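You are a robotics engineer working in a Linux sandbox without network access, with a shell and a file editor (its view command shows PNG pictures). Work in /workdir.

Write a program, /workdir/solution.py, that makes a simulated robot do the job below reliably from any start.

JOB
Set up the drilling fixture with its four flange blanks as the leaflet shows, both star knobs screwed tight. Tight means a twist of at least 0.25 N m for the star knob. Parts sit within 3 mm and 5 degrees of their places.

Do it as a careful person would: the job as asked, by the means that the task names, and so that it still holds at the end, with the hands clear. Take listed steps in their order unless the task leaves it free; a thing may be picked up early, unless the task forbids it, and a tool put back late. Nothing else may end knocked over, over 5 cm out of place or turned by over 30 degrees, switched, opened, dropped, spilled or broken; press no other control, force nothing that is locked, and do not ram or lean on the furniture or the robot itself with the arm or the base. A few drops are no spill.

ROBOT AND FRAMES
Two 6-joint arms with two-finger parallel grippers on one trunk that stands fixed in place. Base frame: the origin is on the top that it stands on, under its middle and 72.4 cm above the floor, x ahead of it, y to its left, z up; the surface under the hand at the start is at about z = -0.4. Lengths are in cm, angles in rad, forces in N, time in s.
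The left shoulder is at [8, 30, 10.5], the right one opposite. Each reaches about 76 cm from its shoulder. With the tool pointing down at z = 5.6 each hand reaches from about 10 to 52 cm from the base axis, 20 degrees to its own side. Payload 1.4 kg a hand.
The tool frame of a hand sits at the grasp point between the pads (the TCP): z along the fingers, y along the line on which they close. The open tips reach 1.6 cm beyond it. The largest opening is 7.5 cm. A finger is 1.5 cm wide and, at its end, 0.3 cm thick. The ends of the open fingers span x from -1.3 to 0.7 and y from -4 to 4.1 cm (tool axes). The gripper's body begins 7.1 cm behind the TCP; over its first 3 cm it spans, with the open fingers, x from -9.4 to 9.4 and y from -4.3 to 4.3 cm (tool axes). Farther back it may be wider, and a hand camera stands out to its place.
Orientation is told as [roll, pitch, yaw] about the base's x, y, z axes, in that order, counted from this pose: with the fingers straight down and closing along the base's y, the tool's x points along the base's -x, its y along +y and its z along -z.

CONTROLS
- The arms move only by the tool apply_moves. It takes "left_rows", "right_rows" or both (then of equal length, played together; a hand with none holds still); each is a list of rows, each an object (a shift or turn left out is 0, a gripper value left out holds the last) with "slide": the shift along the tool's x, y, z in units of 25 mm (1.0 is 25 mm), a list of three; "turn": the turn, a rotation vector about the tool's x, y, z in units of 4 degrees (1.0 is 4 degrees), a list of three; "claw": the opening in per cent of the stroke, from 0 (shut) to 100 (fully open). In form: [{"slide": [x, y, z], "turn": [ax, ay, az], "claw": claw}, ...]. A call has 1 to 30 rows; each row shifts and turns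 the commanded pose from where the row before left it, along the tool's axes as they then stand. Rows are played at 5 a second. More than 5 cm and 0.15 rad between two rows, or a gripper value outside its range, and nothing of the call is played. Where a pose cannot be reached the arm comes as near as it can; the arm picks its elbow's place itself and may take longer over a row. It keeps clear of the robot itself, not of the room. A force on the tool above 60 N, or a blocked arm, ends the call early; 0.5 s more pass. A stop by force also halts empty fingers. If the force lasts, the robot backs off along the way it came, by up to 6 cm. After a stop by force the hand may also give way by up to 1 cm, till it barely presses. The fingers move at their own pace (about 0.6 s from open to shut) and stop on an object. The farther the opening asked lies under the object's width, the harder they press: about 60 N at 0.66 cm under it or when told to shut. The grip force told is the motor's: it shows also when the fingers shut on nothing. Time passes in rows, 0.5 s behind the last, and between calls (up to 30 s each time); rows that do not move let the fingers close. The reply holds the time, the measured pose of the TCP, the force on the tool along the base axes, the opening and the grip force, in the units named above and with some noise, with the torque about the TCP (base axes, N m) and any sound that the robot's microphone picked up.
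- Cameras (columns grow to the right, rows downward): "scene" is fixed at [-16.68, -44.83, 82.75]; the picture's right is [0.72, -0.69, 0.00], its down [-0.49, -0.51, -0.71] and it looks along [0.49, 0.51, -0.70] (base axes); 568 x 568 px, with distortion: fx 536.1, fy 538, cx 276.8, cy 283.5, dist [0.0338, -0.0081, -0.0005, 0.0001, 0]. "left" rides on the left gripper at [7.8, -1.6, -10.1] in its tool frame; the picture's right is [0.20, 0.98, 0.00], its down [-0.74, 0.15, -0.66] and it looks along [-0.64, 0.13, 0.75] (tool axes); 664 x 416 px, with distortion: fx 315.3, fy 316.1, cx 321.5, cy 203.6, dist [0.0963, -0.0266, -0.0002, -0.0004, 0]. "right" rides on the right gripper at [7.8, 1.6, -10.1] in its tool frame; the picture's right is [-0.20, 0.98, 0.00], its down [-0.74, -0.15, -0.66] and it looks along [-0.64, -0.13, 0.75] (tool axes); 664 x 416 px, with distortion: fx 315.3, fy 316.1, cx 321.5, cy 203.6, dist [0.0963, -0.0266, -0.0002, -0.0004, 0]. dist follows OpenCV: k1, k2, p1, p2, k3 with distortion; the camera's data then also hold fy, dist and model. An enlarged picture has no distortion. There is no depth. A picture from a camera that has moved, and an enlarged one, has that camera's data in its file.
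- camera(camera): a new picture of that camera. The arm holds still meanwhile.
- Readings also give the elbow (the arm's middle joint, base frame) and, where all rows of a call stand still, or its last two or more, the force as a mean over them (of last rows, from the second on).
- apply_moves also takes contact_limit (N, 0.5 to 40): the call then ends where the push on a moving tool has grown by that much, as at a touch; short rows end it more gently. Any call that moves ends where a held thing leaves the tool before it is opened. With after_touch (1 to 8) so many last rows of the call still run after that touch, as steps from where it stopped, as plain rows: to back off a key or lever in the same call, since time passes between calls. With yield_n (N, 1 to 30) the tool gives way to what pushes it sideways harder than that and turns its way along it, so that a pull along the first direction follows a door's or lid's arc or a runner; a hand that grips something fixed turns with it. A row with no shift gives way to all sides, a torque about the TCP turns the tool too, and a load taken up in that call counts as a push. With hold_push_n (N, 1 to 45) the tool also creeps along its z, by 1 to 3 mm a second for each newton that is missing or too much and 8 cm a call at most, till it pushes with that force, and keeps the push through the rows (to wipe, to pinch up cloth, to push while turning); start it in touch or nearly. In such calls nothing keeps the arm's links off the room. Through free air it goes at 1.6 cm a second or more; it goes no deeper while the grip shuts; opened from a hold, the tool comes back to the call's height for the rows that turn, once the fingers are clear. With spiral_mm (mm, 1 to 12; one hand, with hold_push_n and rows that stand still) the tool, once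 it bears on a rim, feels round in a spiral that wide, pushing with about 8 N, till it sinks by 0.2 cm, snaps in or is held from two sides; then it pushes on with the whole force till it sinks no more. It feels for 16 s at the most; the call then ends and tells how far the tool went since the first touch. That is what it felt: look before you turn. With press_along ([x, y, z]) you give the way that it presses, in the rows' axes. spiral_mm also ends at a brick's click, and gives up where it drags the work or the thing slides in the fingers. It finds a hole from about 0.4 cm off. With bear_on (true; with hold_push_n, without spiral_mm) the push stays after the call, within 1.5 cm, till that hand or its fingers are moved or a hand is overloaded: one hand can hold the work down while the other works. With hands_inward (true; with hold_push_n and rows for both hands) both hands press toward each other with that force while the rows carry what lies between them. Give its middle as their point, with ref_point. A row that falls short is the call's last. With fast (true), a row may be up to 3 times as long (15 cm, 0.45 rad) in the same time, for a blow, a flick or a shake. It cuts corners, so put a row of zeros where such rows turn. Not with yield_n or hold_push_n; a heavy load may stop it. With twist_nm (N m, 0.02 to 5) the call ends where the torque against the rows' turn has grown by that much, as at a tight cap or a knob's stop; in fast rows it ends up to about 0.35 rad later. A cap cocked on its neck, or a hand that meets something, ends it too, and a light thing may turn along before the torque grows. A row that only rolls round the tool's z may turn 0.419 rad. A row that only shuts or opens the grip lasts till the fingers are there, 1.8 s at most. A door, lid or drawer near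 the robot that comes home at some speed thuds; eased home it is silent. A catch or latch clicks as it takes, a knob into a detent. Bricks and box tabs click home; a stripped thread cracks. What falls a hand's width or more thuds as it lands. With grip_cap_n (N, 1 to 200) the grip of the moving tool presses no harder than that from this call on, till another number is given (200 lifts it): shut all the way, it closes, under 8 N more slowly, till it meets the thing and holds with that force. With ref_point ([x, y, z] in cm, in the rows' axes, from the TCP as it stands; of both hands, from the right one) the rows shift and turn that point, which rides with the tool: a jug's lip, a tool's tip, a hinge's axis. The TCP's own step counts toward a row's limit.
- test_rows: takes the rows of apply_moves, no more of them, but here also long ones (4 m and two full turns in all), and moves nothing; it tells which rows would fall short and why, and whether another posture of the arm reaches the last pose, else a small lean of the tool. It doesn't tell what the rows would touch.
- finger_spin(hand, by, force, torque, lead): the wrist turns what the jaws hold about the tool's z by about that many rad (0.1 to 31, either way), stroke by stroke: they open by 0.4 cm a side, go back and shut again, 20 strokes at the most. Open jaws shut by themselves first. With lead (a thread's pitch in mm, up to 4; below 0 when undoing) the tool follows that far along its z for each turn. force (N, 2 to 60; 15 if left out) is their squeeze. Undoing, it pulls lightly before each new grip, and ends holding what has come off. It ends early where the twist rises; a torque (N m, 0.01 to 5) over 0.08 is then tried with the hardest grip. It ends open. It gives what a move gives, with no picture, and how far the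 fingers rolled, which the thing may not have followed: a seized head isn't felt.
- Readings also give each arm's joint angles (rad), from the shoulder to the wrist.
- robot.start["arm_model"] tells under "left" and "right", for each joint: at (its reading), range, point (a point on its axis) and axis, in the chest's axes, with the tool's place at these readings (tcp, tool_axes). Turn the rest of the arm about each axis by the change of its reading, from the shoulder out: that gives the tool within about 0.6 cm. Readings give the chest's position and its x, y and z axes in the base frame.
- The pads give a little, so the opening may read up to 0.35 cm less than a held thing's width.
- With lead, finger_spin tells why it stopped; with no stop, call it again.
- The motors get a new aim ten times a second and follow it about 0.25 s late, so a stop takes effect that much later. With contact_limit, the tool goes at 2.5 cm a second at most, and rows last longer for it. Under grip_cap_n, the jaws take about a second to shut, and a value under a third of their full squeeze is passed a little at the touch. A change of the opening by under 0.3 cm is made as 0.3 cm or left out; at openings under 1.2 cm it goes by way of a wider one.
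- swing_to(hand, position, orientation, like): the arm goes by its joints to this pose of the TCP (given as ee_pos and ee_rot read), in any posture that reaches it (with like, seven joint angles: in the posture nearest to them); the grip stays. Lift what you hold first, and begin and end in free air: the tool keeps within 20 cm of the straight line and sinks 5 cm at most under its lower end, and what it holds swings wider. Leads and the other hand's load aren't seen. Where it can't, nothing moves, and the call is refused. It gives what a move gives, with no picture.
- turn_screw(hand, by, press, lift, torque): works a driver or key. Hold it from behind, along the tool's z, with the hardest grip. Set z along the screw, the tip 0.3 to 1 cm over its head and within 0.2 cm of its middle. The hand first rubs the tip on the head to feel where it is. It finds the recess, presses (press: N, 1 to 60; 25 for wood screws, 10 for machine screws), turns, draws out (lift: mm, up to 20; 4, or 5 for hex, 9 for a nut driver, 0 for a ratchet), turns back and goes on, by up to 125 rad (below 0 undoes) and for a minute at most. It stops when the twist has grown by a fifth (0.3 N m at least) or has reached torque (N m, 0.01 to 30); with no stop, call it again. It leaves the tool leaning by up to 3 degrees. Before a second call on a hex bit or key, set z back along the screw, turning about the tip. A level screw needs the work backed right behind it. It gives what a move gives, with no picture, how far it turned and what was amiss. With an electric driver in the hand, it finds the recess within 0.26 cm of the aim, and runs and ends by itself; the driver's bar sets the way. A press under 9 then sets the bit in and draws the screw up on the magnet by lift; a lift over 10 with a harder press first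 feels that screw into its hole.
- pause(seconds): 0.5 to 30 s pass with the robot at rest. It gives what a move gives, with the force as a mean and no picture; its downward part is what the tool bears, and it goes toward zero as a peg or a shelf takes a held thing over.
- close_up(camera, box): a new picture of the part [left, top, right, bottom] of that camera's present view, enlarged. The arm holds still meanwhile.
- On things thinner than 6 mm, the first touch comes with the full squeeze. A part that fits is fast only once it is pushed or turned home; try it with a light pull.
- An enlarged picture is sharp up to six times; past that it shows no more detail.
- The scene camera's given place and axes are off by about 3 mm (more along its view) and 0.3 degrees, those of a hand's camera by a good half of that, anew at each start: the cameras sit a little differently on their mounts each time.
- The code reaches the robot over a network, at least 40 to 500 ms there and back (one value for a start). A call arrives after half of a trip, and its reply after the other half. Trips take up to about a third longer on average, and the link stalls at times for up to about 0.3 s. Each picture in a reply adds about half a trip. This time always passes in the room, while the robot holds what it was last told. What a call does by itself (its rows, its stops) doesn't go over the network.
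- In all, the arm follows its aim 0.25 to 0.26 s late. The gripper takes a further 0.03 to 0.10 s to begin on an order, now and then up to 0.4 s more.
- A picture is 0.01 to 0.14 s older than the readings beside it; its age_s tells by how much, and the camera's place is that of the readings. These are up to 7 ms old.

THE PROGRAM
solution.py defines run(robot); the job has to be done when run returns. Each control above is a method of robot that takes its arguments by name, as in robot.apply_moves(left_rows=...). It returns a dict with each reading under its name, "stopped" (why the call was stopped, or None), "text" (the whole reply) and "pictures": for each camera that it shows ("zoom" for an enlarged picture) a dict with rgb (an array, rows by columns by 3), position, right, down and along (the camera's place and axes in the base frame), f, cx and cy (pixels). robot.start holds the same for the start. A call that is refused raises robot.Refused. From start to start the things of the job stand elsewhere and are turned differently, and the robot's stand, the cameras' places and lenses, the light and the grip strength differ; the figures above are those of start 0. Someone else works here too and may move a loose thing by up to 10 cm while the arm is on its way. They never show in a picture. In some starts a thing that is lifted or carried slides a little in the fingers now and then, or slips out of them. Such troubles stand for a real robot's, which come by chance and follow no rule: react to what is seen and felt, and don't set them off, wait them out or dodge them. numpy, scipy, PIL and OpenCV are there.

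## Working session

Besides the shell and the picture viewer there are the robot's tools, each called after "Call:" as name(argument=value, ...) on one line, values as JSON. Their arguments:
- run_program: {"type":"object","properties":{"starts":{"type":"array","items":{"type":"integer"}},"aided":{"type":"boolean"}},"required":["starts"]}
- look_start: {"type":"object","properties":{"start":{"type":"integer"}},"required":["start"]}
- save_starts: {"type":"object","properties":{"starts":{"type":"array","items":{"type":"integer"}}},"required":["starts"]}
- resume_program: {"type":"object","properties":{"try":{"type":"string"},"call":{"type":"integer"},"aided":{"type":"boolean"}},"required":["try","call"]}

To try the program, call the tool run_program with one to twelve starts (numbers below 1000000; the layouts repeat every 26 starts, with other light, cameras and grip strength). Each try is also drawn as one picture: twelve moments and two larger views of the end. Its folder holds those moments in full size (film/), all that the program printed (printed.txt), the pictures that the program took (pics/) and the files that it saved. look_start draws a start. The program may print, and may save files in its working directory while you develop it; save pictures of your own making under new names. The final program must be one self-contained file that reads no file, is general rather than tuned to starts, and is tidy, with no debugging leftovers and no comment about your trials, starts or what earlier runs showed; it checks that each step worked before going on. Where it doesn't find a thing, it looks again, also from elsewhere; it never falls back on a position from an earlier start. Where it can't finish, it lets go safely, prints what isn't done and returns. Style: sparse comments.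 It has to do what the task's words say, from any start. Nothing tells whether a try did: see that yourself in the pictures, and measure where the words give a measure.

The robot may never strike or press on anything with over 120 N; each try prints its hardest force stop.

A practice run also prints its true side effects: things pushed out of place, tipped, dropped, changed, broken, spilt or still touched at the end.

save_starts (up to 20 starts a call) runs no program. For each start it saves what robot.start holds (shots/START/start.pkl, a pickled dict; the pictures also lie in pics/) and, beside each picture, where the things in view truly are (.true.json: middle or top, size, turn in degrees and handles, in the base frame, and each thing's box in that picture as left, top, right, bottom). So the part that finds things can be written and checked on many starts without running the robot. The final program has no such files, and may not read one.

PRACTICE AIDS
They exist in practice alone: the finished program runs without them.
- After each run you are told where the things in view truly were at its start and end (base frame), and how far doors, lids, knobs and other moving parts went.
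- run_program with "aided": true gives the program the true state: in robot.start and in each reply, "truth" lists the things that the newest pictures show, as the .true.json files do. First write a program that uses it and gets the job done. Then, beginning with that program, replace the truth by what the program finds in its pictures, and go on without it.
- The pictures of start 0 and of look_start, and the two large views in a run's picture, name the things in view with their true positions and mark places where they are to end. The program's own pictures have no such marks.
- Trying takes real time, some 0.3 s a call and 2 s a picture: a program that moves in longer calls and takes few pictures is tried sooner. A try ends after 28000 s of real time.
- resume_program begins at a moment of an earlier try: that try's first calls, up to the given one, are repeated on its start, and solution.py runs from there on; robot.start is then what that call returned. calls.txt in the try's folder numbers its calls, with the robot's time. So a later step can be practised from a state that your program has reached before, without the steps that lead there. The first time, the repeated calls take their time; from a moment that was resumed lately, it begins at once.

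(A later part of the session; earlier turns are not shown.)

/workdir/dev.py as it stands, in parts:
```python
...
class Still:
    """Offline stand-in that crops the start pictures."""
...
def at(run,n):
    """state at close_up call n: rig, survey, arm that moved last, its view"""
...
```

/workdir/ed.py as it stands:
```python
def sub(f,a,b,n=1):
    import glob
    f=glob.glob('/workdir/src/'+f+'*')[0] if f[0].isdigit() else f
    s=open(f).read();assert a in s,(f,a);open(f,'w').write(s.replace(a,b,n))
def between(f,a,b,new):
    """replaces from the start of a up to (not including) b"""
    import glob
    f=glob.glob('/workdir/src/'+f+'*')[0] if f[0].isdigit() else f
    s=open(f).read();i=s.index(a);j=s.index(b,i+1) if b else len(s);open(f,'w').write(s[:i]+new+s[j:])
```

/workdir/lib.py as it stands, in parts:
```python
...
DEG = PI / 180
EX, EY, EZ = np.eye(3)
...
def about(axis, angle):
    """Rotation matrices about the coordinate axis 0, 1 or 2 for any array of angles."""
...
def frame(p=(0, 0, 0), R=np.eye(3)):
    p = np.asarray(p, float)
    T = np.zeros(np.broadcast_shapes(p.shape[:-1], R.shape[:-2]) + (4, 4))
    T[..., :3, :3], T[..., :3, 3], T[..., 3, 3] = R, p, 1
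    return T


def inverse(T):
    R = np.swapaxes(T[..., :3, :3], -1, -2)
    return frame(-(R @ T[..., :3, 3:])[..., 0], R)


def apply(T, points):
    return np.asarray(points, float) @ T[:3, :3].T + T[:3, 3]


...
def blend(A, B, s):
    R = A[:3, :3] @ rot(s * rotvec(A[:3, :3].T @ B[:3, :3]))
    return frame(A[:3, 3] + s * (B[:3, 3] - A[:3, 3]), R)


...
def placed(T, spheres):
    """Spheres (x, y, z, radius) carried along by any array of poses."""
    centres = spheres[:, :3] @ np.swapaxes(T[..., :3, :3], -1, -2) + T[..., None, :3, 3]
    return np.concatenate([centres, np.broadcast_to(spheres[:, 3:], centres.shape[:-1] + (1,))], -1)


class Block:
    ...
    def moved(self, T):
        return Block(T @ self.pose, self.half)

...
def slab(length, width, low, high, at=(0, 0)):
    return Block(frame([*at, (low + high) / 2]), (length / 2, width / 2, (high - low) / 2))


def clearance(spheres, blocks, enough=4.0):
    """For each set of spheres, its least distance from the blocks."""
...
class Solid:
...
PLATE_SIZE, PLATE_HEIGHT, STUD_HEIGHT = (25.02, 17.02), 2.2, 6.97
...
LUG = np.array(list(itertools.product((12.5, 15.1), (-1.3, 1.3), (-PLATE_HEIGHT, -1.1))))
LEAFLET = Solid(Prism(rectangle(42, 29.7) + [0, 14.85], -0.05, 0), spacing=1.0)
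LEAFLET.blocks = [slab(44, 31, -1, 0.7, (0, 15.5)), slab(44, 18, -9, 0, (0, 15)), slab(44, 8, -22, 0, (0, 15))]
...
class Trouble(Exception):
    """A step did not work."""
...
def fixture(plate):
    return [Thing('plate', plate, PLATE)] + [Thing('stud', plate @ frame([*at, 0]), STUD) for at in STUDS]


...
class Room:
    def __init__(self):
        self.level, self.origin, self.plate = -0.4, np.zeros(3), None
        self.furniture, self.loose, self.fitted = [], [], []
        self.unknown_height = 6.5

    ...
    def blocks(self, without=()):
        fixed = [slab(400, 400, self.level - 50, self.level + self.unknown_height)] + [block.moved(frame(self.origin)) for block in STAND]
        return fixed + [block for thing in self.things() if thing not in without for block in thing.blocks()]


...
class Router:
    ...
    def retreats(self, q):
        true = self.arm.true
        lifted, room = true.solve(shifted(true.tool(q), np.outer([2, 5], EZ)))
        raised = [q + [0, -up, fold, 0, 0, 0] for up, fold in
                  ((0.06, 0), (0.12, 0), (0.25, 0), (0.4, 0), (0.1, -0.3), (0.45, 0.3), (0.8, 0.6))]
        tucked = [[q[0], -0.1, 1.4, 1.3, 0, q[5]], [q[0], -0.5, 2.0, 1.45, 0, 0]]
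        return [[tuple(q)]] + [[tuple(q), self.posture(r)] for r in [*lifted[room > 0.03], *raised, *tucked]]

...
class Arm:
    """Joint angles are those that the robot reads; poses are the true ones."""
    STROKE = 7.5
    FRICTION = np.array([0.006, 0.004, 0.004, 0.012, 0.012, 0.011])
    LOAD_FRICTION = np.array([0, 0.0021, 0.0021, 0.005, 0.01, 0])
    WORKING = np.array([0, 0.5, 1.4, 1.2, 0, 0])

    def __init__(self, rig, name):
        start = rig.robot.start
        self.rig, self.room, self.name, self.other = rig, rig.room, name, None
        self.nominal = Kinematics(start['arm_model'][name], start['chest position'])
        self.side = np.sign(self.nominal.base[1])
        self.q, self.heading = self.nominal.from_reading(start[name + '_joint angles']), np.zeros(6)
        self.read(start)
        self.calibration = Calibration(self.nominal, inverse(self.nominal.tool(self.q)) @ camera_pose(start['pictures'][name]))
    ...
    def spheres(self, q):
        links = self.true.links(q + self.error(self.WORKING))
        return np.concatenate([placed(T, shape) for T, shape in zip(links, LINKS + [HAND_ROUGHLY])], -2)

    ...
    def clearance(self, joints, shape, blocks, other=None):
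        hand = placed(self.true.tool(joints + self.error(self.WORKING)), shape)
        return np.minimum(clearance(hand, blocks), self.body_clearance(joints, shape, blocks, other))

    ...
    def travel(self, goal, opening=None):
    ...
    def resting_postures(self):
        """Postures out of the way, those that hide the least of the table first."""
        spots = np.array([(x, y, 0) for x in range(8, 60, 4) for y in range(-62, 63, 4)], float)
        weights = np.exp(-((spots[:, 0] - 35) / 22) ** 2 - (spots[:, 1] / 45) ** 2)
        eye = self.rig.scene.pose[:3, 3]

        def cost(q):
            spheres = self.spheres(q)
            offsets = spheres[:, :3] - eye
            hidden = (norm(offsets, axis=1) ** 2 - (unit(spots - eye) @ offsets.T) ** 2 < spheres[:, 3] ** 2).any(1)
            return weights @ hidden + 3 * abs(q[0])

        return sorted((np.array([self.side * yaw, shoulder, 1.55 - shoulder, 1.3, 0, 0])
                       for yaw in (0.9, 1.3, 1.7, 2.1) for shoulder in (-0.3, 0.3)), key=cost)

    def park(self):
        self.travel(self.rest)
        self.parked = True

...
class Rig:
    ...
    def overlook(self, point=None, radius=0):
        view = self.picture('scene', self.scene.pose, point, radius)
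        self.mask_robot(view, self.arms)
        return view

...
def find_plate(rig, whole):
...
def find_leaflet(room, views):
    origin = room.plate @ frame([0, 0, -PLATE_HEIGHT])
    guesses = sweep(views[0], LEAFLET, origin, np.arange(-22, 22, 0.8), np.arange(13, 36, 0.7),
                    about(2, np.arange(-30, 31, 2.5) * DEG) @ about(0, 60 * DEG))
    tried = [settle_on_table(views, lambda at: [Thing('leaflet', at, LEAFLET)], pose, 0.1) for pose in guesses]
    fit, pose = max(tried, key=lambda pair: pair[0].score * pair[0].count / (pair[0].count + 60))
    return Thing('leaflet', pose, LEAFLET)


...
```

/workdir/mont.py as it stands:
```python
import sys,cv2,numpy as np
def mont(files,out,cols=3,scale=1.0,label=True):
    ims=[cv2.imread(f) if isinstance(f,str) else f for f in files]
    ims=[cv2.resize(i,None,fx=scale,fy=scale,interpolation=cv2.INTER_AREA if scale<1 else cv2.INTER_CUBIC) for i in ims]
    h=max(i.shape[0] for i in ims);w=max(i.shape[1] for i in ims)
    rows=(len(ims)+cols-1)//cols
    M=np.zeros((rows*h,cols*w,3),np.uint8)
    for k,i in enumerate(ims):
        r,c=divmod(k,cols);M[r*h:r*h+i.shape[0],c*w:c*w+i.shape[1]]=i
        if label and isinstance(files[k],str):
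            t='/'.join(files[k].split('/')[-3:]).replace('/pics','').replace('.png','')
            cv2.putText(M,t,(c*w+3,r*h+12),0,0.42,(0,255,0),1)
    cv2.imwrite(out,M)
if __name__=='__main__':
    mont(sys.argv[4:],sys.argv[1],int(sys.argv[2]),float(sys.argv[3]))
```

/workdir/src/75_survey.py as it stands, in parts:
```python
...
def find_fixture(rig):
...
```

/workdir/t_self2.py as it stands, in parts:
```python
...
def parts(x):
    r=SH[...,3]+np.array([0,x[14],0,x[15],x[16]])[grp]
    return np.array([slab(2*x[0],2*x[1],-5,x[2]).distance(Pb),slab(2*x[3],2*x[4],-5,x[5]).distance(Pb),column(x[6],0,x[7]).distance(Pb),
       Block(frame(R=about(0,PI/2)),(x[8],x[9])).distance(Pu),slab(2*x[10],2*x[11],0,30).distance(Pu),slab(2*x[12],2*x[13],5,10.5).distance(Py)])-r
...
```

View /tmp/a.png

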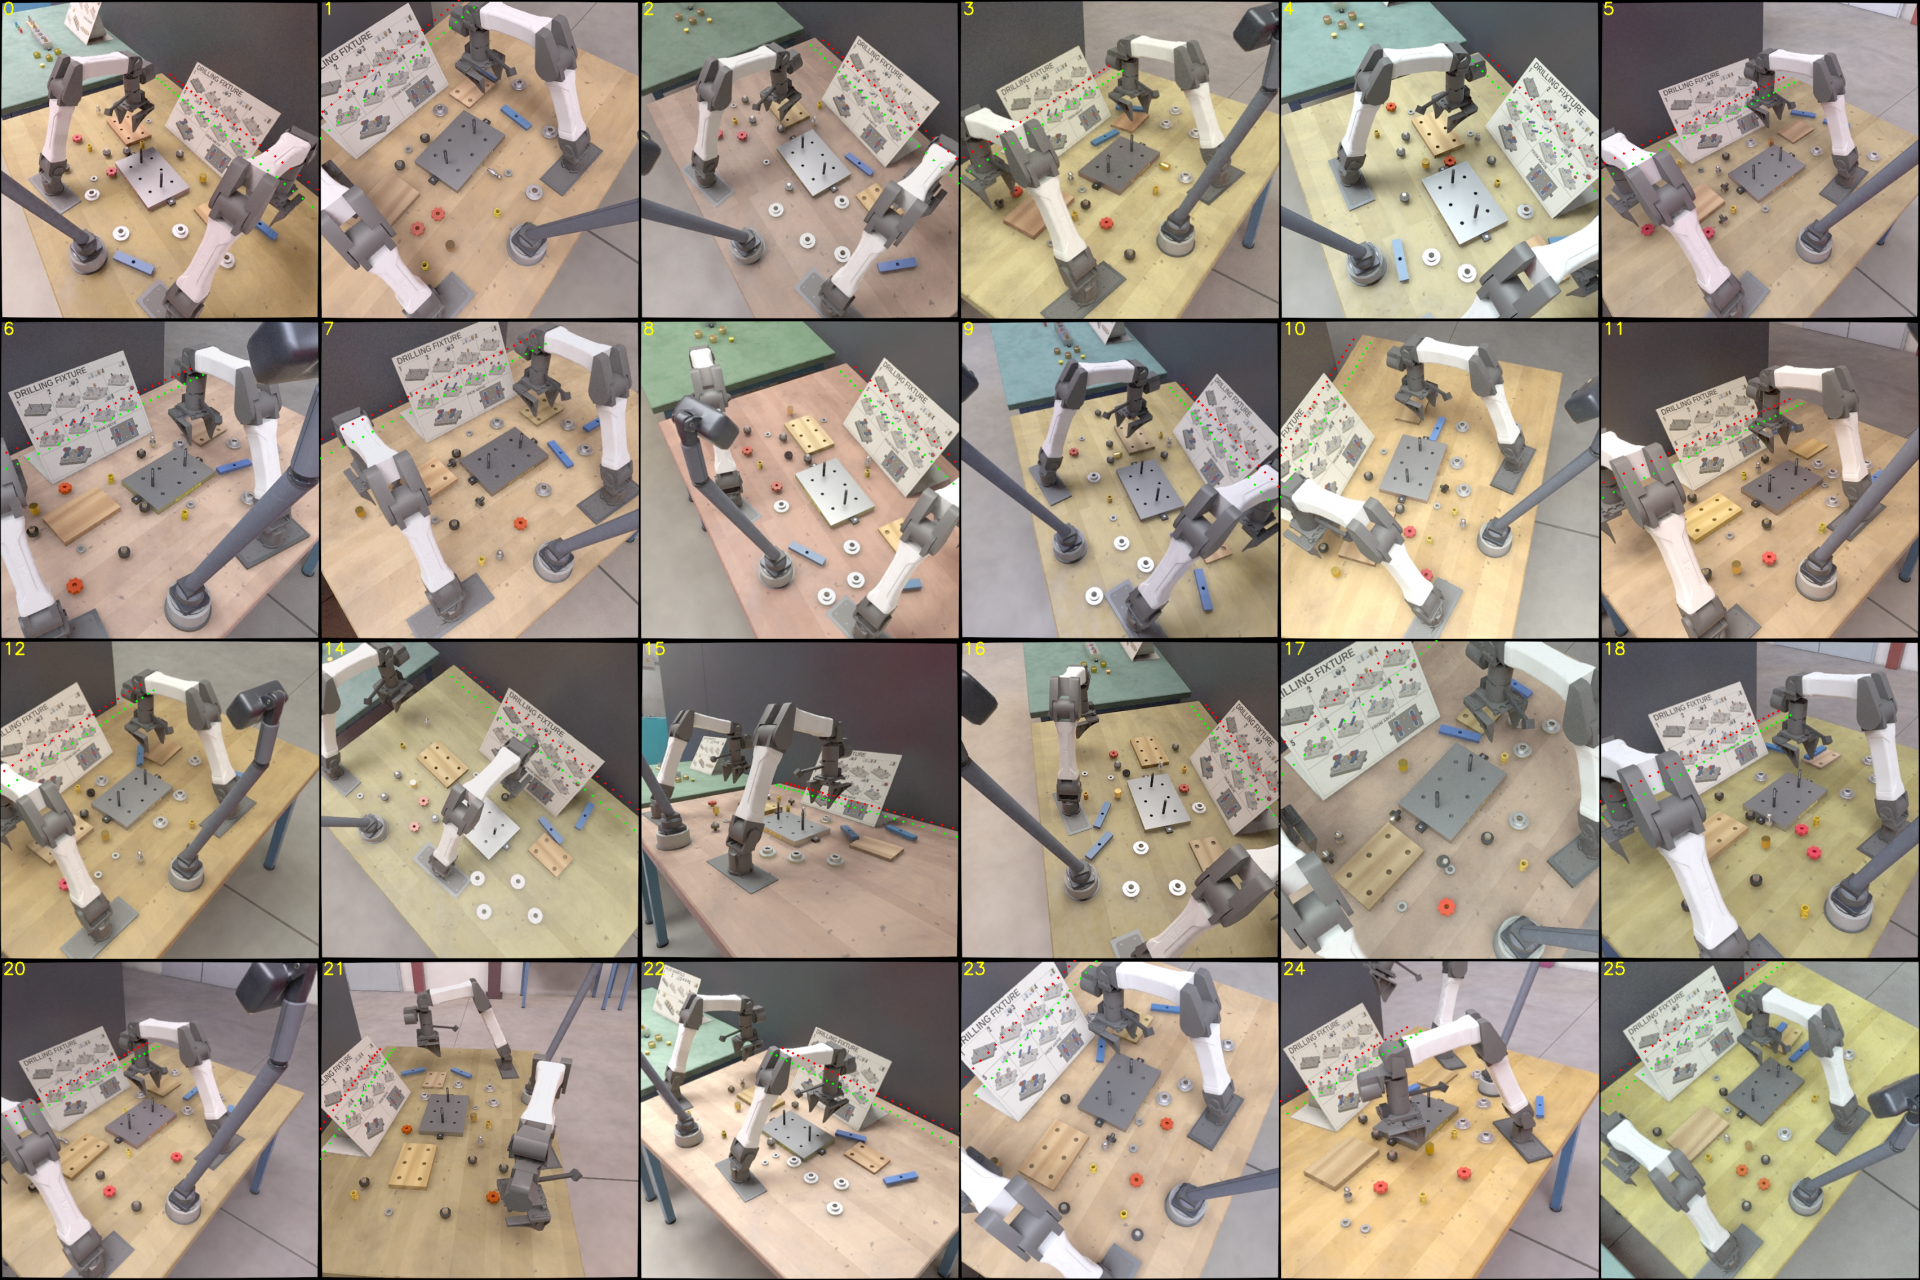

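```bash
cd /workdir && cat src/75_survey.py
```

```text
# ---------------------------------------------------------------- keeping track of the parts

COUNTS = {'pin': 4, 'ball': 1, 'puck': 1, 'spring': 2, 'flange': 4, 'clamp': 2, 'washer': 2, 'knob': 2}


def crossing(first, second):
    """Where the lines of sight of two sightings pass each other, and how closely."""
    rays = unit([first.centre() - first.eye, second.centre() - second.eye])
    A = rays.T * [1, -1]
    along = np.linalg.solve(A.T @ A + 0.02 * np.eye(2), A.T @ (second.centre() - first.centre()))
    ends = np.array([first.centre(), second.centre()]) + np.clip(along, -2.6, 2.6)[:, None] * rays
    return ends.mean(0), norm(ends[0] - ends[1])


class Survey:
    """Gathers sightings from all cameras and keeps the likeliest ones as the room's loose parts."""
    SURE, SETTLED = 0.16, 0.5

    def __init__(self, rig):
        self.rig, self.room, self.sightings, self.refuted, self.last_taken = rig, rig.room, [], [], None
        cells = np.array(list(itertools.product(np.arange(-63, 64, 3.0), np.arange(-45, 43, 3.0), [-PLATE_HEIGHT])))
        cells[(abs(cells[:, :2]) < np.divide(PLATE_SIZE, 2)).all(1), 2] = 0
        cells = cells[self.room.is_open(apply(self.room.plate, cells))]
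        self.cells = apply(self.room.plate, cells)
        self.likely = np.exp(-(cells[:, 0] / 50) ** 4 - (cells[:, 1] / 33) ** 4) + 0.02
        self.unseen = self.likely.copy()

    def wanted(self, kind):
        taken = self.room.fitted + [arm.held for arm in self.rig.arms if arm.held]
        return COUNTS[kind] - sum(thing.kind == kind for thing in taken)

    def missing(self):
        return [kind for kind in COUNTS if
                sum(thing.kind == kind and thing.weight > self.SURE for thing in self.room.loose) < self.wanted(kind)]

    def choose(self):
        self.room.loose = chosen = []
        for thing in sorted(self.sightings, key=lambda t: -t.weight):
            if sum(other.kind == thing.kind for other in chosen) < self.wanted(thing.kind) and not any(
                    block.distance(thing.centre()) < -0.1 or norm(other.centre()[:2] - thing.centre()[:2]) < 1
                    for other in chosen for block in other.blocks()):
                chosen.append(thing)

    def add(self, thing):
        thing.quality *= 0.4 ** sum(t.kind == thing.kind and norm(t.centre() - thing.centre()) < 2 for t in self.refuted)
        thing.weight, thing.surprises = thing.quality, 0
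        for other in self.sightings:
            middle, gap = crossing(thing, other)
            if other.kind == thing.kind and gap < 1.1:
                apart = norm(thing.centre() - other.centre())
                other.weight = other.weight + thing.weight if norm(thing.eye - other.eye) > 3 else max(other.weight, thing.weight)
                if thing.quality > other.quality:
                    other.pose, other.quality, other.eye = thing.pose, thing.quality, thing.eye
                if apart > 1:
                    other.pose = shifted(other.pose, middle - other.centre())
                break
        else:
            self.sightings.append(thing)
        self.choose()

    def forget(self, thing):
        self.sightings = [other for other in self.sightings if other is not thing and (
            other in self.room.loose or norm(other.centre() - thing.centre()) > 3)]
        self.choose()

    def refute(self, thing):
        self.refuted.append(thing)
        self.forget(thing)
        self.doubt(thing.centre(), 10)

    def doubt(self, point, radius):
        """Marks the surroundings of a point as not yet seen."""
        self.unseen = np.maximum(self.unseen, 2 / (1 + (norm((self.cells - point)[:, :2], axis=1) / radius) ** 3))

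    def visible(self, view):
        eye = view.pose[:3, 3]
        ring = self.cells[:, None] + np.array([(1.5, 0, 0), (-1.5, 0, 0), (0, 1.5, 0), (0, -1.5, 0), (0, 0, 3)])
        shown = view.shows(view.project(ring)).all(1) & (apply(inverse(view.pose), self.cells)[:, 2] > 8)
        lines = self.cells[:, None] + np.array([1, 2.5, 4])[:, None] * unit(eye - self.cells)[:, None]
        for thing in self.room.furniture:
            if thing.kind in ('plate', 'board'):
                shown &= (thing.blocks()[0].distance(lines + 0.5 * EZ) > 0).all(1) | (
                    thing.blocks()[0].distance(self.cells + 0.5 * EZ) < 0)
        return shown * np.clip(view.f / norm(self.cells - eye, axis=1) / 7 - 0.65, 0, 0.9)

    def note(self, view):
        room, bare = self.room, self.room.bare(view)
        known = [thing for thing in room.loose if thing.weight > self.SETTLED]
        for thing in search(room, bare, notable_points(room, bare), list(filter(self.wanted, COUNTS)), known, 0.38):
            self.add(thing)
        if room.fitted and self.last_taken in self.missing():
            points = fixture_points(room, view, self.last_taken)
            for thing in search(room, unexplained(room, view), points, [self.last_taken], known, 0.45):
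                self.add(thing)
        self.unseen *= 1 - self.visible(bare)

    def from_above(self):
        """Searches enlarged scene pictures of what is not yet seen."""
        waiting = self.unseen * self.room.bare(self.rig.overlook()).shows(self.rig.scene.project(self.cells + EZ))
        while waiting.max() > 0.3 and self.missing():
            uv = self.rig.scene.project(self.cells)
            middle = np.argmax((cdist(uv, uv, 'chebyshev') < 80) @ waiting)
            view = self.rig.overlook(self.cells[middle], 100 / self.rig.scene.f * apply(
                inverse(self.rig.scene.pose), self.cells[middle])[2])
            self.note(view)
            waiting[(abs(uv - uv[middle]) < 80).all(1)] = 0
        for thing in list(self.room.loose):
            if thing.weight < self.SURE:
                self.note(self.rig.overlook(thing.centre(), 2 * thing.solid.reach))

    def from_nearby(self):
        """Takes a hand camera to where it sees most of what is not yet seen."""
        options = []
        for cell in self.rig.random.choice(len(self.cells), 6, p=self.unseen ** 2 / (self.unseen ** 2).sum()):
            for arm in self.rig.arms:
                for q in arm.viewpoints(self.cells[cell], 20, 40, 100)[:6]:
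                    options.append((self.unseen @ self.visible(arm.outlook(q)) / (1 + 0.1 * abs(q - arm.q).max()), arm, q))
        for _, arm, q in sorted(options, key=lambda option: -option[0])[:5]:
            with contextlib.suppress(Trouble):
                self.rig.use(arm)
                arm.travel(q)
                return self.note(arm.look())
        return None

    def complete(self, kinds=tuple(COUNTS), views=20):
        """Looks on until all parts of these kinds are found."""
        for count in range(views):
            if set(kinds) & set(self.missing()):
                if count == 10:
                    self.unseen = np.maximum(self.unseen, self.likely)
                    for arm in self.rig.arms:
                        self.rig.use(arm)
                if count in (0, 10):
                    self.from_above()
                else:
                    self.from_nearby()
        return not set(kinds) & set(self.missing())


def find_fixture(rig):
    for choice in (0, 2, 5, 7):
        for arm in rig.arms:
            arm.rest = arm.resting_postures()[choice]
            arm.park()
        whole = rig.overlook()
        plate = find_plate(rig, whole)
        if plate is not None:
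            return plate, whole
    raise Trouble('the fixture plate is not in sight')


def look_round(rig):
    """Finds the furniture, calibrates both arms on the plate and takes stock of the parts."""
    room = rig.room
    room.plate, whole = find_fixture(rig)
    room.level = room.plate[2, 3] - PLATE_HEIGHT
    fixed = room.furniture = fixture(room.plate) + [find_leaflet(room, [whole])]
    places = [apply(room.plate, (28 * side, 7, -1)) for _, side in BOARDS]
    boards = [find_board(room, rig.overlook(place, 22), *board) for place, board in zip(places, BOARDS)]
    views = []
    for arm in sorted(rig.arms, key=lambda a: -norm(a.true.base - room.plate[:3, 3])):
        views += arm.calibrate()
        for k, place in enumerate(places):
            for q in arm.viewpoints(place, 30, 45)[:2]:
                if boards[k][0] < 0.5:
                    with contextlib.suppress(Trouble):
                        arm.travel(q)
                        boards[k] = max(boards[k], find_board(room, arm.look(), *BOARDS[k]), key=lambda pair: pair[0])
        arm.park()
    room.origin = np.mean([arm.calibration.values[:3] for arm in rig.arms], axis=0)
    room.furniture = fixed + [board for score, board in boards if score > 0.25]
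    survey = Survey(rig)
    survey.from_above()
    for view in views:
        if survey.missing():
            survey.note(view)
    survey.complete()
    room.unknown_height = 0
    return survey
```

```bash
cd /workdir && grep -l -E "leant|arm was blocked" runs/*/log.txt runs/*/printed.txt 2>/dev/null | tr '\n' ' '; echo; for f in runs/02[6-9]*/log.txt; do grep -H -E "leant" $f | head -2 | cut -c1-150; done; cat > t_wall3.py <<'E'
from dev import *
rig,s,a,_=at('029_start39',142);P=rig.room.plate;L=[t for t in rig.room.furniture if t.kind=='leaflet'][0].pose
S=placed(inverse(P),a.spheres(a.q));k=np.argmax(S[:,1]+S[:,3]);print(S[k],(inverse(P)@L)[:2,3],np.arctan2(*(inverse(P)@L)[1::-1,0])/DEG)
R=pickle.load(open('/tmp/pl.pkl','rb'));R[13]=(P,L)
for n in range(26):
    if R[n] is None: continue
    rig=Rig(Still(n));out=[]
    for a in rig.arms:
        S=placed(inverse(R[n][0]),a.spheres(a.q));k=np.argmax(S[:,1]+S[:,3]);out+=[apply(inverse(R[n][0]),a.true.base)[:2].round(),round(S[k,1]+S[k,3]),a.q[:3].round(1),a.rest[:2]]
    print(n,*out)
E
python t_wall3.py
```

```text
runs/016_start0/log.txt runs/028_start39/log.txt runs/029_start39/log.txt runs/016_start0/printed.txt 
runs/028_start39/log.txt:9 21s TEXT the right forearm leant on something, up to 14 N
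runs/029_start39/log.txt:141 330s TEXT the right forearm leant on something, up to 64 N
runs/029_start39/log.txt:142 332s TEXT the right forearm leant on something, up to 9 N
[47.284 44.16  24.335  7.8  ] [-1.495 23.175] 0.20478501079993536
0 [-13. -32.] 16 [-0.   0.4  1.3] [ 0.9 -0.3] [ 46. -19.] 29 [0.  0.5 1.3] [-2.1  0.3]
1 [-43. -24.] 24 [-0.   0.4  1.3] [2.1 0.3] [ 17. -31.] 18 [0.  0.5 1.3] [-0.9  0.3]
2 [-14. -37.] 10 [-0.   0.4  1.4] [0.9 0.3] [ 44. -23.] 24 [0.  0.5 1.3] [-2.1  0.3]
3 [-48. -23.] 26 [-0.   0.4  1.3] [0.9 0.3] [ 12. -32.] 17 [0.  0.5 1.3] [-0.9 -0.3]
4 [-24. -28.] 21 [-0.   0.4  1.3] [ 0.9 -0.3] [ 36. -27.] 22 [0.  0.5 1.3] [-2.1  0.3]
5 [-42. -29.] 20 [-0.   0.4  1.4] [2.1 0.3] [ 18. -23.] 26 [0.  0.5 1.3] [-0.9 -0.3]
6 [-55. -22.] 26 [-0.   0.4  1.3] [1.3 0.3] [  3. -36.] 12 [0.  0.5 1.3] [-0.9  0.3]
7 [-44. -29.] 20 [-0.   0.4  1.3] [2.1 0.3] [ 16. -32.] 17 [0.  0.5 1.3] [-0.9  0.3]
8 [-12. -33.] -17 [1.1 0.4 1.4] [0.9 0.3] [ 46. -18.] 30 [0.  0.5 1.3] [-2.1  0.3]
9 [-17. -35.] 13 [-0.   0.4  1.3] [ 0.9 -0.3] [ 42. -22.] 26 [0.  0.5 1.3] [-2.1  0.3]
10 [-48. -21.] 27 [-0.   0.4  1.3] [2.1 0.3] [ 11. -33.] 15 [0.  0.5 1.3] [-0.9  0.3]
11 [-54. -28.] 21 [-0.   0.4  1.3] [0.9 0.3] [  6. -28.] 21 [0.  0.4 1.3] [-0.9 -0.3]
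12 [-44. -27.] 22 [-0.   0.4  1.3] [2.1 0.3] [ 16. -30.] 19 [0.  0.5 1.3] [-0.9  0.3]
13 [  3. -34.] 3 [-0.   0.4  1.3] [1.3 0.3] [47.  6.] 36 [0.  0.1 1.7] [-0.9 -0.3]
14 [-57. -29.] 20 [-0.   0.4  1.3] [0.9 0.3] [  3. -24.] 25 [0.  0.5 1.3] [-2.1  0.3]
15 [-47. -32.] 16 [-0.   0.4  1.3] [ 0.9 -0.3] [ 13. -29.] 20 [0.  0.4 1.3] [-0.9  0.3]
16 [ -4. -32.] -13 [1.1 0.4 1.4] [ 0.9 -0.3] [ 55. -22.] 26 [0.  0.5 1.3] [-2.1  0.3]
17 [-51. -22.] 26 [-0.   0.4  1.3] [2.1 0.3] [  7. -37.] 11 [0.  0.5 1.3] [-0.9  0.3]
18 [-54. -26.] 22 [-0.   0.4  1.3] [0.9 0.3] [  5. -34.] 15 [0.  0.5 1.3] [-0.9 -0.3]
20 [-52. -28.] 20 [-0.   0.4  1.3] [0.9 0.3] [  8. -32.] 17 [0.  0.5 1.3] [-0.9 -0.3]
21 [-16. -37.] -19 [1.1 0.4 1.4] [ 1.3 -0.3] [ 42. -24.] 23 [0.  0.5 1.3] [-0.9 -0.3]
22 [-56. -21.] 28 [-0.   0.4  1.3] [ 0.9 -0.3] [  3. -29.] 19 [0.  0.5 1.3] [-2.1  0.3]
23 [-54. -24.] 24 [-0.   0.4  1.3] [1.7 0.3] [  6. -31.] 18 [0.  0.5 1.3] [-0.9 -0.3]
24 [ 10. -31.] -2 [-0.   0.4  1.3] [ 1.3 -0.3] [43. 18.] 40 [ 0.  -0.2  1.3] [-0.9 -0.3]
25 [-54. -31.] 17 [-0.   0.4  1.3] [2.1 0.3] [  6. -31.] 18 [0.  0.5 1.3] [-0.9  0.3]
```

```bash
cd /workdir && python - <<'E'
from ed import *
sub('50',"self.furniture, self.loose, self.fitted = [], [], []","self.furniture, self.loose, self.fitted, self.walls = [], [], [], []")
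sub('50',"        return fixed + [block for thing","        return fixed + self.walls + [block for thing")
sub('60',"    WORKING = np.array([0, 0.5, 1.4, 1.2, 0, 0])\n","    WORKING, FOLDED = np.array([[0, 0.5, 1.4, 1.2, 0, 0], [0, -0.5, 2.0, 1.45, 0, 0]])\n")
sub('60',"""        return sorted((np.array([self.side * yaw, shoulder, 1.55 - shoulder, 1.3, 0, 0])
                       for yaw in (0.9, 1.3, 1.7, 2.1) for shoulder in (-0.3, 0.3)), key=cost)
""","""        bends = [self.FOLDED[1:4]] + [(-0.3, 1.85, 1.3), (0.3, 1.25, 1.3)] * len(self.room.walls)
        return sorted((np.array([self.side * yaw, *bend, 0, 0]) for yaw in (0.9, 1.3, 1.7, 2.1) for bend in bends), key=cost)
""")
sub('60',"return weights @ hidden + 3 * abs(q[0])","return weights @ hidden + 3 * abs(q[0]) - 10 * clearance(spheres, self.room.walls)")
sub('58',"[q[0], -0.5, 2.0, 1.45, 0, 0]]","[q[0], *self.arm.FOLDED[1:]]]")
between('75',"def find_fixture(rig):","    places = [apply(room.plate",'''def find_fixture(rig):
    """Finds the plate and the leaflet, and by them the wall behind the table."""
    room = rig.room
    for choice in (0, 1, 3, -2):
        for arm in rig.arms:
            arm.rest = arm.resting_postures()[choice]
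            arm.park()
        whole = rig.overlook()
        plate = find_plate(rig, whole)
        if plate is not None:
            room.plate, room.level = plate, plate[2, 3] - PLATE_HEIGHT
            room.furniture = fixture(plate) + [find_leaflet(room, [whole])]
            foot = room.furniture[-1].pose @ frame(R=about(0, -LEAFLET_SLOPE))
            room.walls = [slab(300, 40, -99, 99, (0, 42.5)).moved(blend(plate @ frame(22.5 * EY), foot, 0.5))]
            return
    if room.plate is None:
        raise Trouble('the fixture plate is not in sight')


def look_round(rig):
    """Finds the furniture, calibrates both arms on the plate and takes stock of the parts."""
    room = rig.room
    for arm in rig.arms:
        arm.travel(np.r_[arm.q[0], arm.FOLDED[1:]])
    # The arms stay folded until the wall is known; after that they can clear the view better.
    find_fixture(rig)
    find_fixture(rig)
''')
sub('75',"room.furniture = fixed + [board","room.furniture += [board")
sub('65',"about(0, 60 * DEG))","about(0, LEAFLET_SLOPE))")
sub('35',"LEAFLET = Solid(","LEAFLET_SLOPE = 60 * DEG\nLEAFLET = Solid(")
E
sed -n 138,175p src/75_survey.py; cat exp/state.py; cat exp/dbg.py; cat exp/full.py exp/cfg.py
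```

```text
                    self.from_nearby()
        return not set(kinds) & set(self.missing())


def find_fixture(rig):
    """Finds the plate and the leaflet, and by them the wall behind the table."""
    room = rig.room
    for choice in (0, 1, 3, -2):
        for arm in rig.arms:
            arm.rest = arm.resting_postures()[choice]
            arm.park()
        whole = rig.overlook()
        plate = find_plate(rig, whole)
        if plate is not None:
            room.plate, room.level = plate, plate[2, 3] - PLATE_HEIGHT
            room.furniture = fixture(plate) + [find_leaflet(room, [whole])]
            foot = room.furniture[-1].pose @ frame(R=about(0, -LEAFLET_SLOPE))
            room.walls = [slab(300, 40, -99, 99, (0, 42.5)).moved(blend(plate @ frame(22.5 * EY), foot, 0.5))]
            return
    if room.plate is None:
        raise Trouble('the fixture plate is not in sight')


def look_round(rig):
    """Finds the furniture, calibrates both arms on the plate and takes stock of the parts."""
    room = rig.room
    for arm in rig.arms:
        arm.travel(np.r_[arm.q[0], arm.FOLDED[1:]])
    # The arms stay folded until the wall is known; after that they can clear the view better.
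    find_fixture(rig)
    find_fixture(rig)
    places = [apply(room.plate, (28 * side, 7, -1)) for _, side in BOARDS]
    boards = [find_board(room, rig.overlook(place, 22), *board) for place, board in zip(places, BOARDS)]
    views = []
    for arm in sorted(rig.arms, key=lambda a: -norm(a.true.base - room.plate[:3, 3])):
        views += arm.calibrate()
        for k, place in enumerate(places):
            for q in arm.viewpoints(place, 30, 45)[:2]:
import pickle, time, os, traceback
KIND={'locating pin':'pin','flange blank':'flange','tooling ball':'ball','brass setting puck':'puck','lift spring':'spring','bridge clamp':'clamp','thick washer':'washer','star knob':'knob'}
def dump_state(rig,survey,full=True):
    room=rig.room;th=lambda t:{k:v for k,v in vars(t).items() if k not in('solid','seat')}
    return dict(start=dict(rig.robot.start) if full else None,level=room.level,origin=room.origin,plate=room.plate,furn=[(t.kind,t.pose,[b[0] for b in BOARDS].index(t.solid) if t.kind=='board' else None) for t in room.furniture],
      fitted=[th(t) for t in room.fitted],sightings=[th(t) for t in survey.sightings],unseen=survey.unseen,
      arms=[dict(cal={k:v for k,v in vars(a.calibration).items() if k not in('nominal','kinematics')},held=a.held and th(a.held),**{k:getattr(a,k) for k in('q','heading','command','lead','bias','rest','parked','opening','tracked','failures')}) for a in rig.arms])
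def load_state(robot,S):
    robot.start=S['start'];rig=Rig(robot);room=rig.room
    def th(d):
        t=Thing(d['kind'],d['pose']);vars(t).update(d);return t
    room.level,room.origin,room.plate,room.unknown_height=S['level'],S['origin'],S['plate'],0
    room.furniture=[Thing(k,p,BOARDS[b][0] if k=='board' else dict(plate=PLATE,stud=STUD,leaflet=LEAFLET)[k]) for k,p,b in S['furn']]
    room.fitted=[th(d) for d in S['fitted']]
    for a,d in zip(rig.arms,S['arms']):
        d=dict(dict(tracked=True),**d);vars(a.calibration).update(d.pop('cal'));a.true.base=a.nominal.base+a.calibration.values[:3];h=d.pop('held');a.held=h and th(h);d.pop('lead') if abs(d['lead']).max()<.1 else 0;vars(a).update(d)
    s=Survey(rig);s.sightings=[th(d) for d in S['sightings']];s.unseen=S['unseen']
    for t in s.sightings:
        if t.kind=='knob' and 'failures' not in S['arms'][0]: t.pose=t.pose@frame(R=about(2,PI/8))
        vars(t).setdefault('surprises',0)
    s.choose()
    return rig,s
import re
class Dbg:
    """Logs calls and overlays while developing."""
    def __init__(s,rig,limit=1200,troubles=5):
        s.t0=time.time();s.limit=limit;s.tr=0;import builtins
        def pr(*a,**k):
            if k: return builtins.print(*a,**k)
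            s.log('PRINT',*a);str(a[0]).startswith('Trying') or builtins.print(' '.join(map(str,a))[-400:]);s.tr+=str(a[0]).startswith('Trying')
            if s.tr>troubles: s.tr=-99;raise RuntimeError('too many troubles')
        globals()['print']=pr
        s.rig=rig;s.f=open('log.txt','w',buffering=1);s.n=0;s.time=0;s.k=0;s.truth=[];s.fits=[];os.makedirs('ov',exist_ok=True);np.set_printoptions(precision=3,suppress=True,linewidth=200)
        call=rig.call
        def spy(c,**k):
            r=call(c,**k);s.n+=1;s.time=r.get('time',s.time);s.truth=r.get('truth',s.truth)
            if 'time' in r: s.reply=r
            if time.time()-s.t0>s.limit: raise RuntimeError('time limit')
            if r.get('stopped'): s.log('STOP',r['stopped'])
            for l in r.get('text','').split('\n'):
                if c!='close_up' and l and not re.match('time|(left|right)_(ee|con|mean|torq|open|grasp|joint|elb)|chest|stopped|.* joints allow|stops so far|hardest press',l): s.log('TEXT',l[:200])
            return r
        rig.call=spy
    def log(s,*a): print(s.n,'%.0fs'%s.time,*[' '.join(str(x).replace('[',' ').replace(']',';').split()) if isinstance(x,np.ndarray) else x for x in a],file=s.f)
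    def show(s,view,things,text):
        sc=240/max(view.rgb.shape[:2]) if view.rgb.shape[0]==view.rgb.shape[1] else 1
        im=cv2.resize((255*(view.rgb[...,::-1]/255.)**.7).astype(np.uint8),None,fx=sc,fy=sc,interpolation=cv2.INTER_CUBIC)
        for t,c in things:
            for u in (outline(view,t.solid,t.pose,[(o.solid,o.pose) for o in c])[1]+.5)*sc-.5: cv2.circle(im,tuple(np.round(u*16).astype(int)),10,(0,255,0),-1,cv2.LINE_AA,4)
        t='%d %s'%(s.n,text);cv2.putText(im,t,(2,11),0,.4,(0,0,0),3);cv2.putText(im,t,(2,11),0,.4,(255,255,255),1)
        cv2.imwrite('ov/%04d_%s.jpg'%(s.n,text.split()[0]),im)
    def wrap(s,name,before=None,after=None,owner=None):
        f=getattr(owner,name) if owner else globals()[name]
        def g(*a,**k):
            try: before and before(*a,**k)
            except Exception as e: s.log('HOOK',name,repr(e))
            r=f(*a,**k)
            try: after and after(r,*a,**k)
            except Exception as e: s.log('HOOK',name,repr(e))
            return r
        if owner: setattr(owner,name,g)
        else: globals()[name]=g
    def hook(s):
        L=s.log;mm=lambda e:np.r_[e[:3]*10,e[3:]/DEG].round(1)
        def rf(r,view,thing,covers,*a,**k): s.all=getattr(s,'all',[]);s.all=s.all[:1]+s.all[1:][-60:]+[r];s.V={id(x):s.V[id(x)] for x in s.all[:-1]};s.V[id(r)]=(view,covers)
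        s.wrap('refit',after=rf)
        def sh(r,tag):
            v,c=s.V[id(r)];s.show(v,[(r,c)],'%s %s %.2f %.1f'%(tag,r.kind,r.score,r.shown));s.fits.append(dict(n=s.n,tag=tag,kind=r.kind,pose=r.pose,png=cv2.imencode('.png',v.rgb)[1],free=cv2.imencode('.png',v.free)[1],f=v.f,c=v.centre,vpose=v.pose))
        def spo(sv,a,t,f=globals()['spot']):
            s.all=[];p=t.centre();room=sv.room
            try: return f(sv,a,t)
            finally:
                r=([x for x in s.all if x.pose is t.pose]+s.all[:1])[0]
                L('  spot',r.kind,'%.2f %.2f'%(r.score,r.shown),'moved',(r.centre()-p).round(2),'tilt %.0f'%(angle_between(r.pose[:3,2],EZ)/DEG),'low %.2f'%(apply(r.pose,r.solid.hull)[:,2].min()-room.level));sh(r,'spot')
        globals()['spot']=spo
        lean=lambda h:np.arctan2(-h[0,2],-h[2,2])/DEG
        def pk(sv,m): s.move=m;L('PICK',m.source.kind,m.arm.name,m.source.centre().round(1),'lean %.0f w %.1f price %.1f'%(lean(m.hold),m.width,m.price),'->',apply(inverse(s.rig.room.plate),m.target.centre()).round(1))
        s.wrap('approach',before=pk)
        def mh0(arm): s.h0=arm.held.pose
        def mh(r,arm): s.last=[f for f in s.all if f.score==arm.held.score][-1];L('  held %.2f %.2f'%(s.last.score,s.last.shown),'change',mm(np.r_[arm.held.pose[:3,3]-s.h0[:3,3],rotvec(arm.held.pose[:3,:3]@s.h0[:3,:3].T)]),'vs plan',(10*(arm.held.pose[:3,3]-s.move.hold[:3,3])).round(1),'open',arm.opening);sh(s.last,'held')
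        s.wrap('measure_held',mh0,mh)
        s.wrap('settle',after=lambda r,a,p,t:L('  settle',mm(difference(p,a.pose()))),owner=Arm)
        def sp0(a,view,**k): s.p0=a.pose()
        def sp(r,a,view,**k):
            if not s.rig.room.unknown_height:
                L('    plate',r and '%.2f %d'%(r.score,r.count),'corr',mm(difference(s.p0,a.pose()))[:3],*(['off',mm(misfit(a,s.seat,s.seat.depth))] if a.held and getattr(s,'seat',0) else []))
                if not r or k.get('learn',True): s.show(view,[(t,s.rig.room.fitted) for t in fixture(s.rig.room.plate)],'plate')
        s.wrap('sight_plate',sp0,sp,owner=Arm)
        def en(a,seat): s.seat=seat
        s.wrap('engage',en)
        def ls(r,a,by): L('  lowered %.2f'%by,mm(misfit(a,s.seat,s.seat.depth)),'F',s.reply[a.name+'_contact_force'])
        s.wrap('lower_shoulder',after=ls)
        s.moves=[]
        def pl0(a,path,*x,**k): s.m0=dict(n=s.n,arm=a.name,q0=a.q,c0=a.command,cmd=np.array(path),lead=a.lead.copy(),want=vars(s).pop('want',None),held=bool(a.held))
        s.wrap('play',pl0,lambda r,a,*x,**k:s.moves.append(dict(s.m0,q1=a.q,open=a.opening,F=a.force)),owner=Arm)
        s.wrap('move',lambda a,path,*x:setattr(s,'want',np.array(path)),owner=Arm)
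        s.sh=sh;s.mm=mm
        s.wrap('push_home',after=lambda r,a,seat:L('  SEATED',seat.kind,mm(misfit(a,seat,0)),'F',s.reply[a.name+'_contact_force']))
        def ins(r,a,seat): L('  DONE %s %.2f %.2f'%(r.kind,r.score,r.shown),mm(difference(seat.pose,r.pose)));sh(r,'done')
        s.wrap('inspect',after=ins)
        s.wrap('note',after=lambda r,sv,v:L('  note',v.pose[:3,3].round(),sv.missing()),owner=Survey)
        s.wrap('reach',after=lambda r,t:L('REACH',t.arm.name,'lean %.0f stroke %.0f price %.1f gap %.2f'%(lean(t.stroke.hold),t.stroke.angle/DEG,t.stroke.price,t.gap())),owner=Turner)
        s.wrap('swing',after=lambda r,t,a,b,*x,**k:b>a and L('  swing %.2f twist %.2f'%(b,t.twist()),t.arm.opening,t.arm.force,'off',mm(difference(t.tools(b),t.arm.pose()))),owner=Turner)
        s.wrap('travel',after=lambda r,a,*x:L('  travel',a.name,'lag',(1000*(a.command-a.q)).round()),owner=Arm)
job=run
def run(robot):
    cv2.setNumThreads(1);t0=time.time();H=SimpleNamespace(survey=None);init=Rig.__init__
    def made(rig,robot):
        init(rig,robot);H.rig=rig;H.D=D=Dbg(rig,9000,24);D.hook()
        def looked(sv,rig):
            H.survey=sv;room=rig.room;pickle.dump(dump_state(rig,sv),open('survey.pkl','wb'));D.log('SURVEY missing',sv.missing(),'real %.0f'%(time.time()-t0))
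            leaf=[t for t in room.furniture if t.kind=='leaflet'][0];v=rig.overlook(leaf.centre(),24);g=np.mgrid[29.7:0:150j,-21:21:210j]
            a=sample(v.rgb,v.project(apply(leaf.pose,np.dstack([g[1],g[0],0*g[0]]))));v=rig.overlook(room.plate[:3,3],16);g=np.mgrid[0:-2.2:20j,-12.5:12.5:210j]
            b=sample(v.rgb,v.project(apply(room.plate,np.dstack([g[1],0*g[0]-8.5,g[0]]))));cv2.imwrite('leaf.jpg',np.vstack([a,b])[...,::-1])
        D.wrap('look_round',after=looked)
        D.wrap('next_move',lambda *a:pickle.dump(dump_state(rig,H.survey,False),open('s%d.pkl'%D.n,'wb')))
    Rig.__init__=made;N=int(os.getcwd().split('start')[-1].split('_')[0]);rng=np.random.default_rng(N)
    if N in ONLY: STEPS[:]=[s for s in STEPS if s[0] in ONLY[N]]
    drops=list(DROPS.get(N,[]));eng=engage
    def dropping(arm,seat):
        if seat.kind in drops:
            drops.remove(seat.kind);arm.glide([shifted(arm.pose(),2*EZ),shifted(arm.pose(),2*EZ+about(2,rng.uniform(0,7))[0]*rng.uniform(1,3.5))]);arm.grip(arm.opening+.8);arm.grip(0);raise Trouble('TEST DROP '+seat.kind)
        eng(arm,seat)
    globals()['engage']=dropping
    try:
        job(robot);cv2.imwrite('end.jpg',H.rig.overlook(H.rig.room.plate[:3,3]+2*EZ,15).rgb[...,::-1])
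    except Exception: print(traceback.format_exc())
    if H.survey: pickle.dump(dump_state(H.rig,H.survey),open('state.pkl','wb'))
    pickle.dump(H.D.fits,open('fits.pkl','wb'));pickle.dump(H.D.moves,open('moves.pkl','wb'));print('real',round(time.time()-t0),'cpu',round(time.process_time()))
ONLY={13:['ball']}
DROPS={0:['pin','puck','flange','washer'],18:['ball','spring','clamp','knob'],21:['pin','spring','flange','knob']}
```

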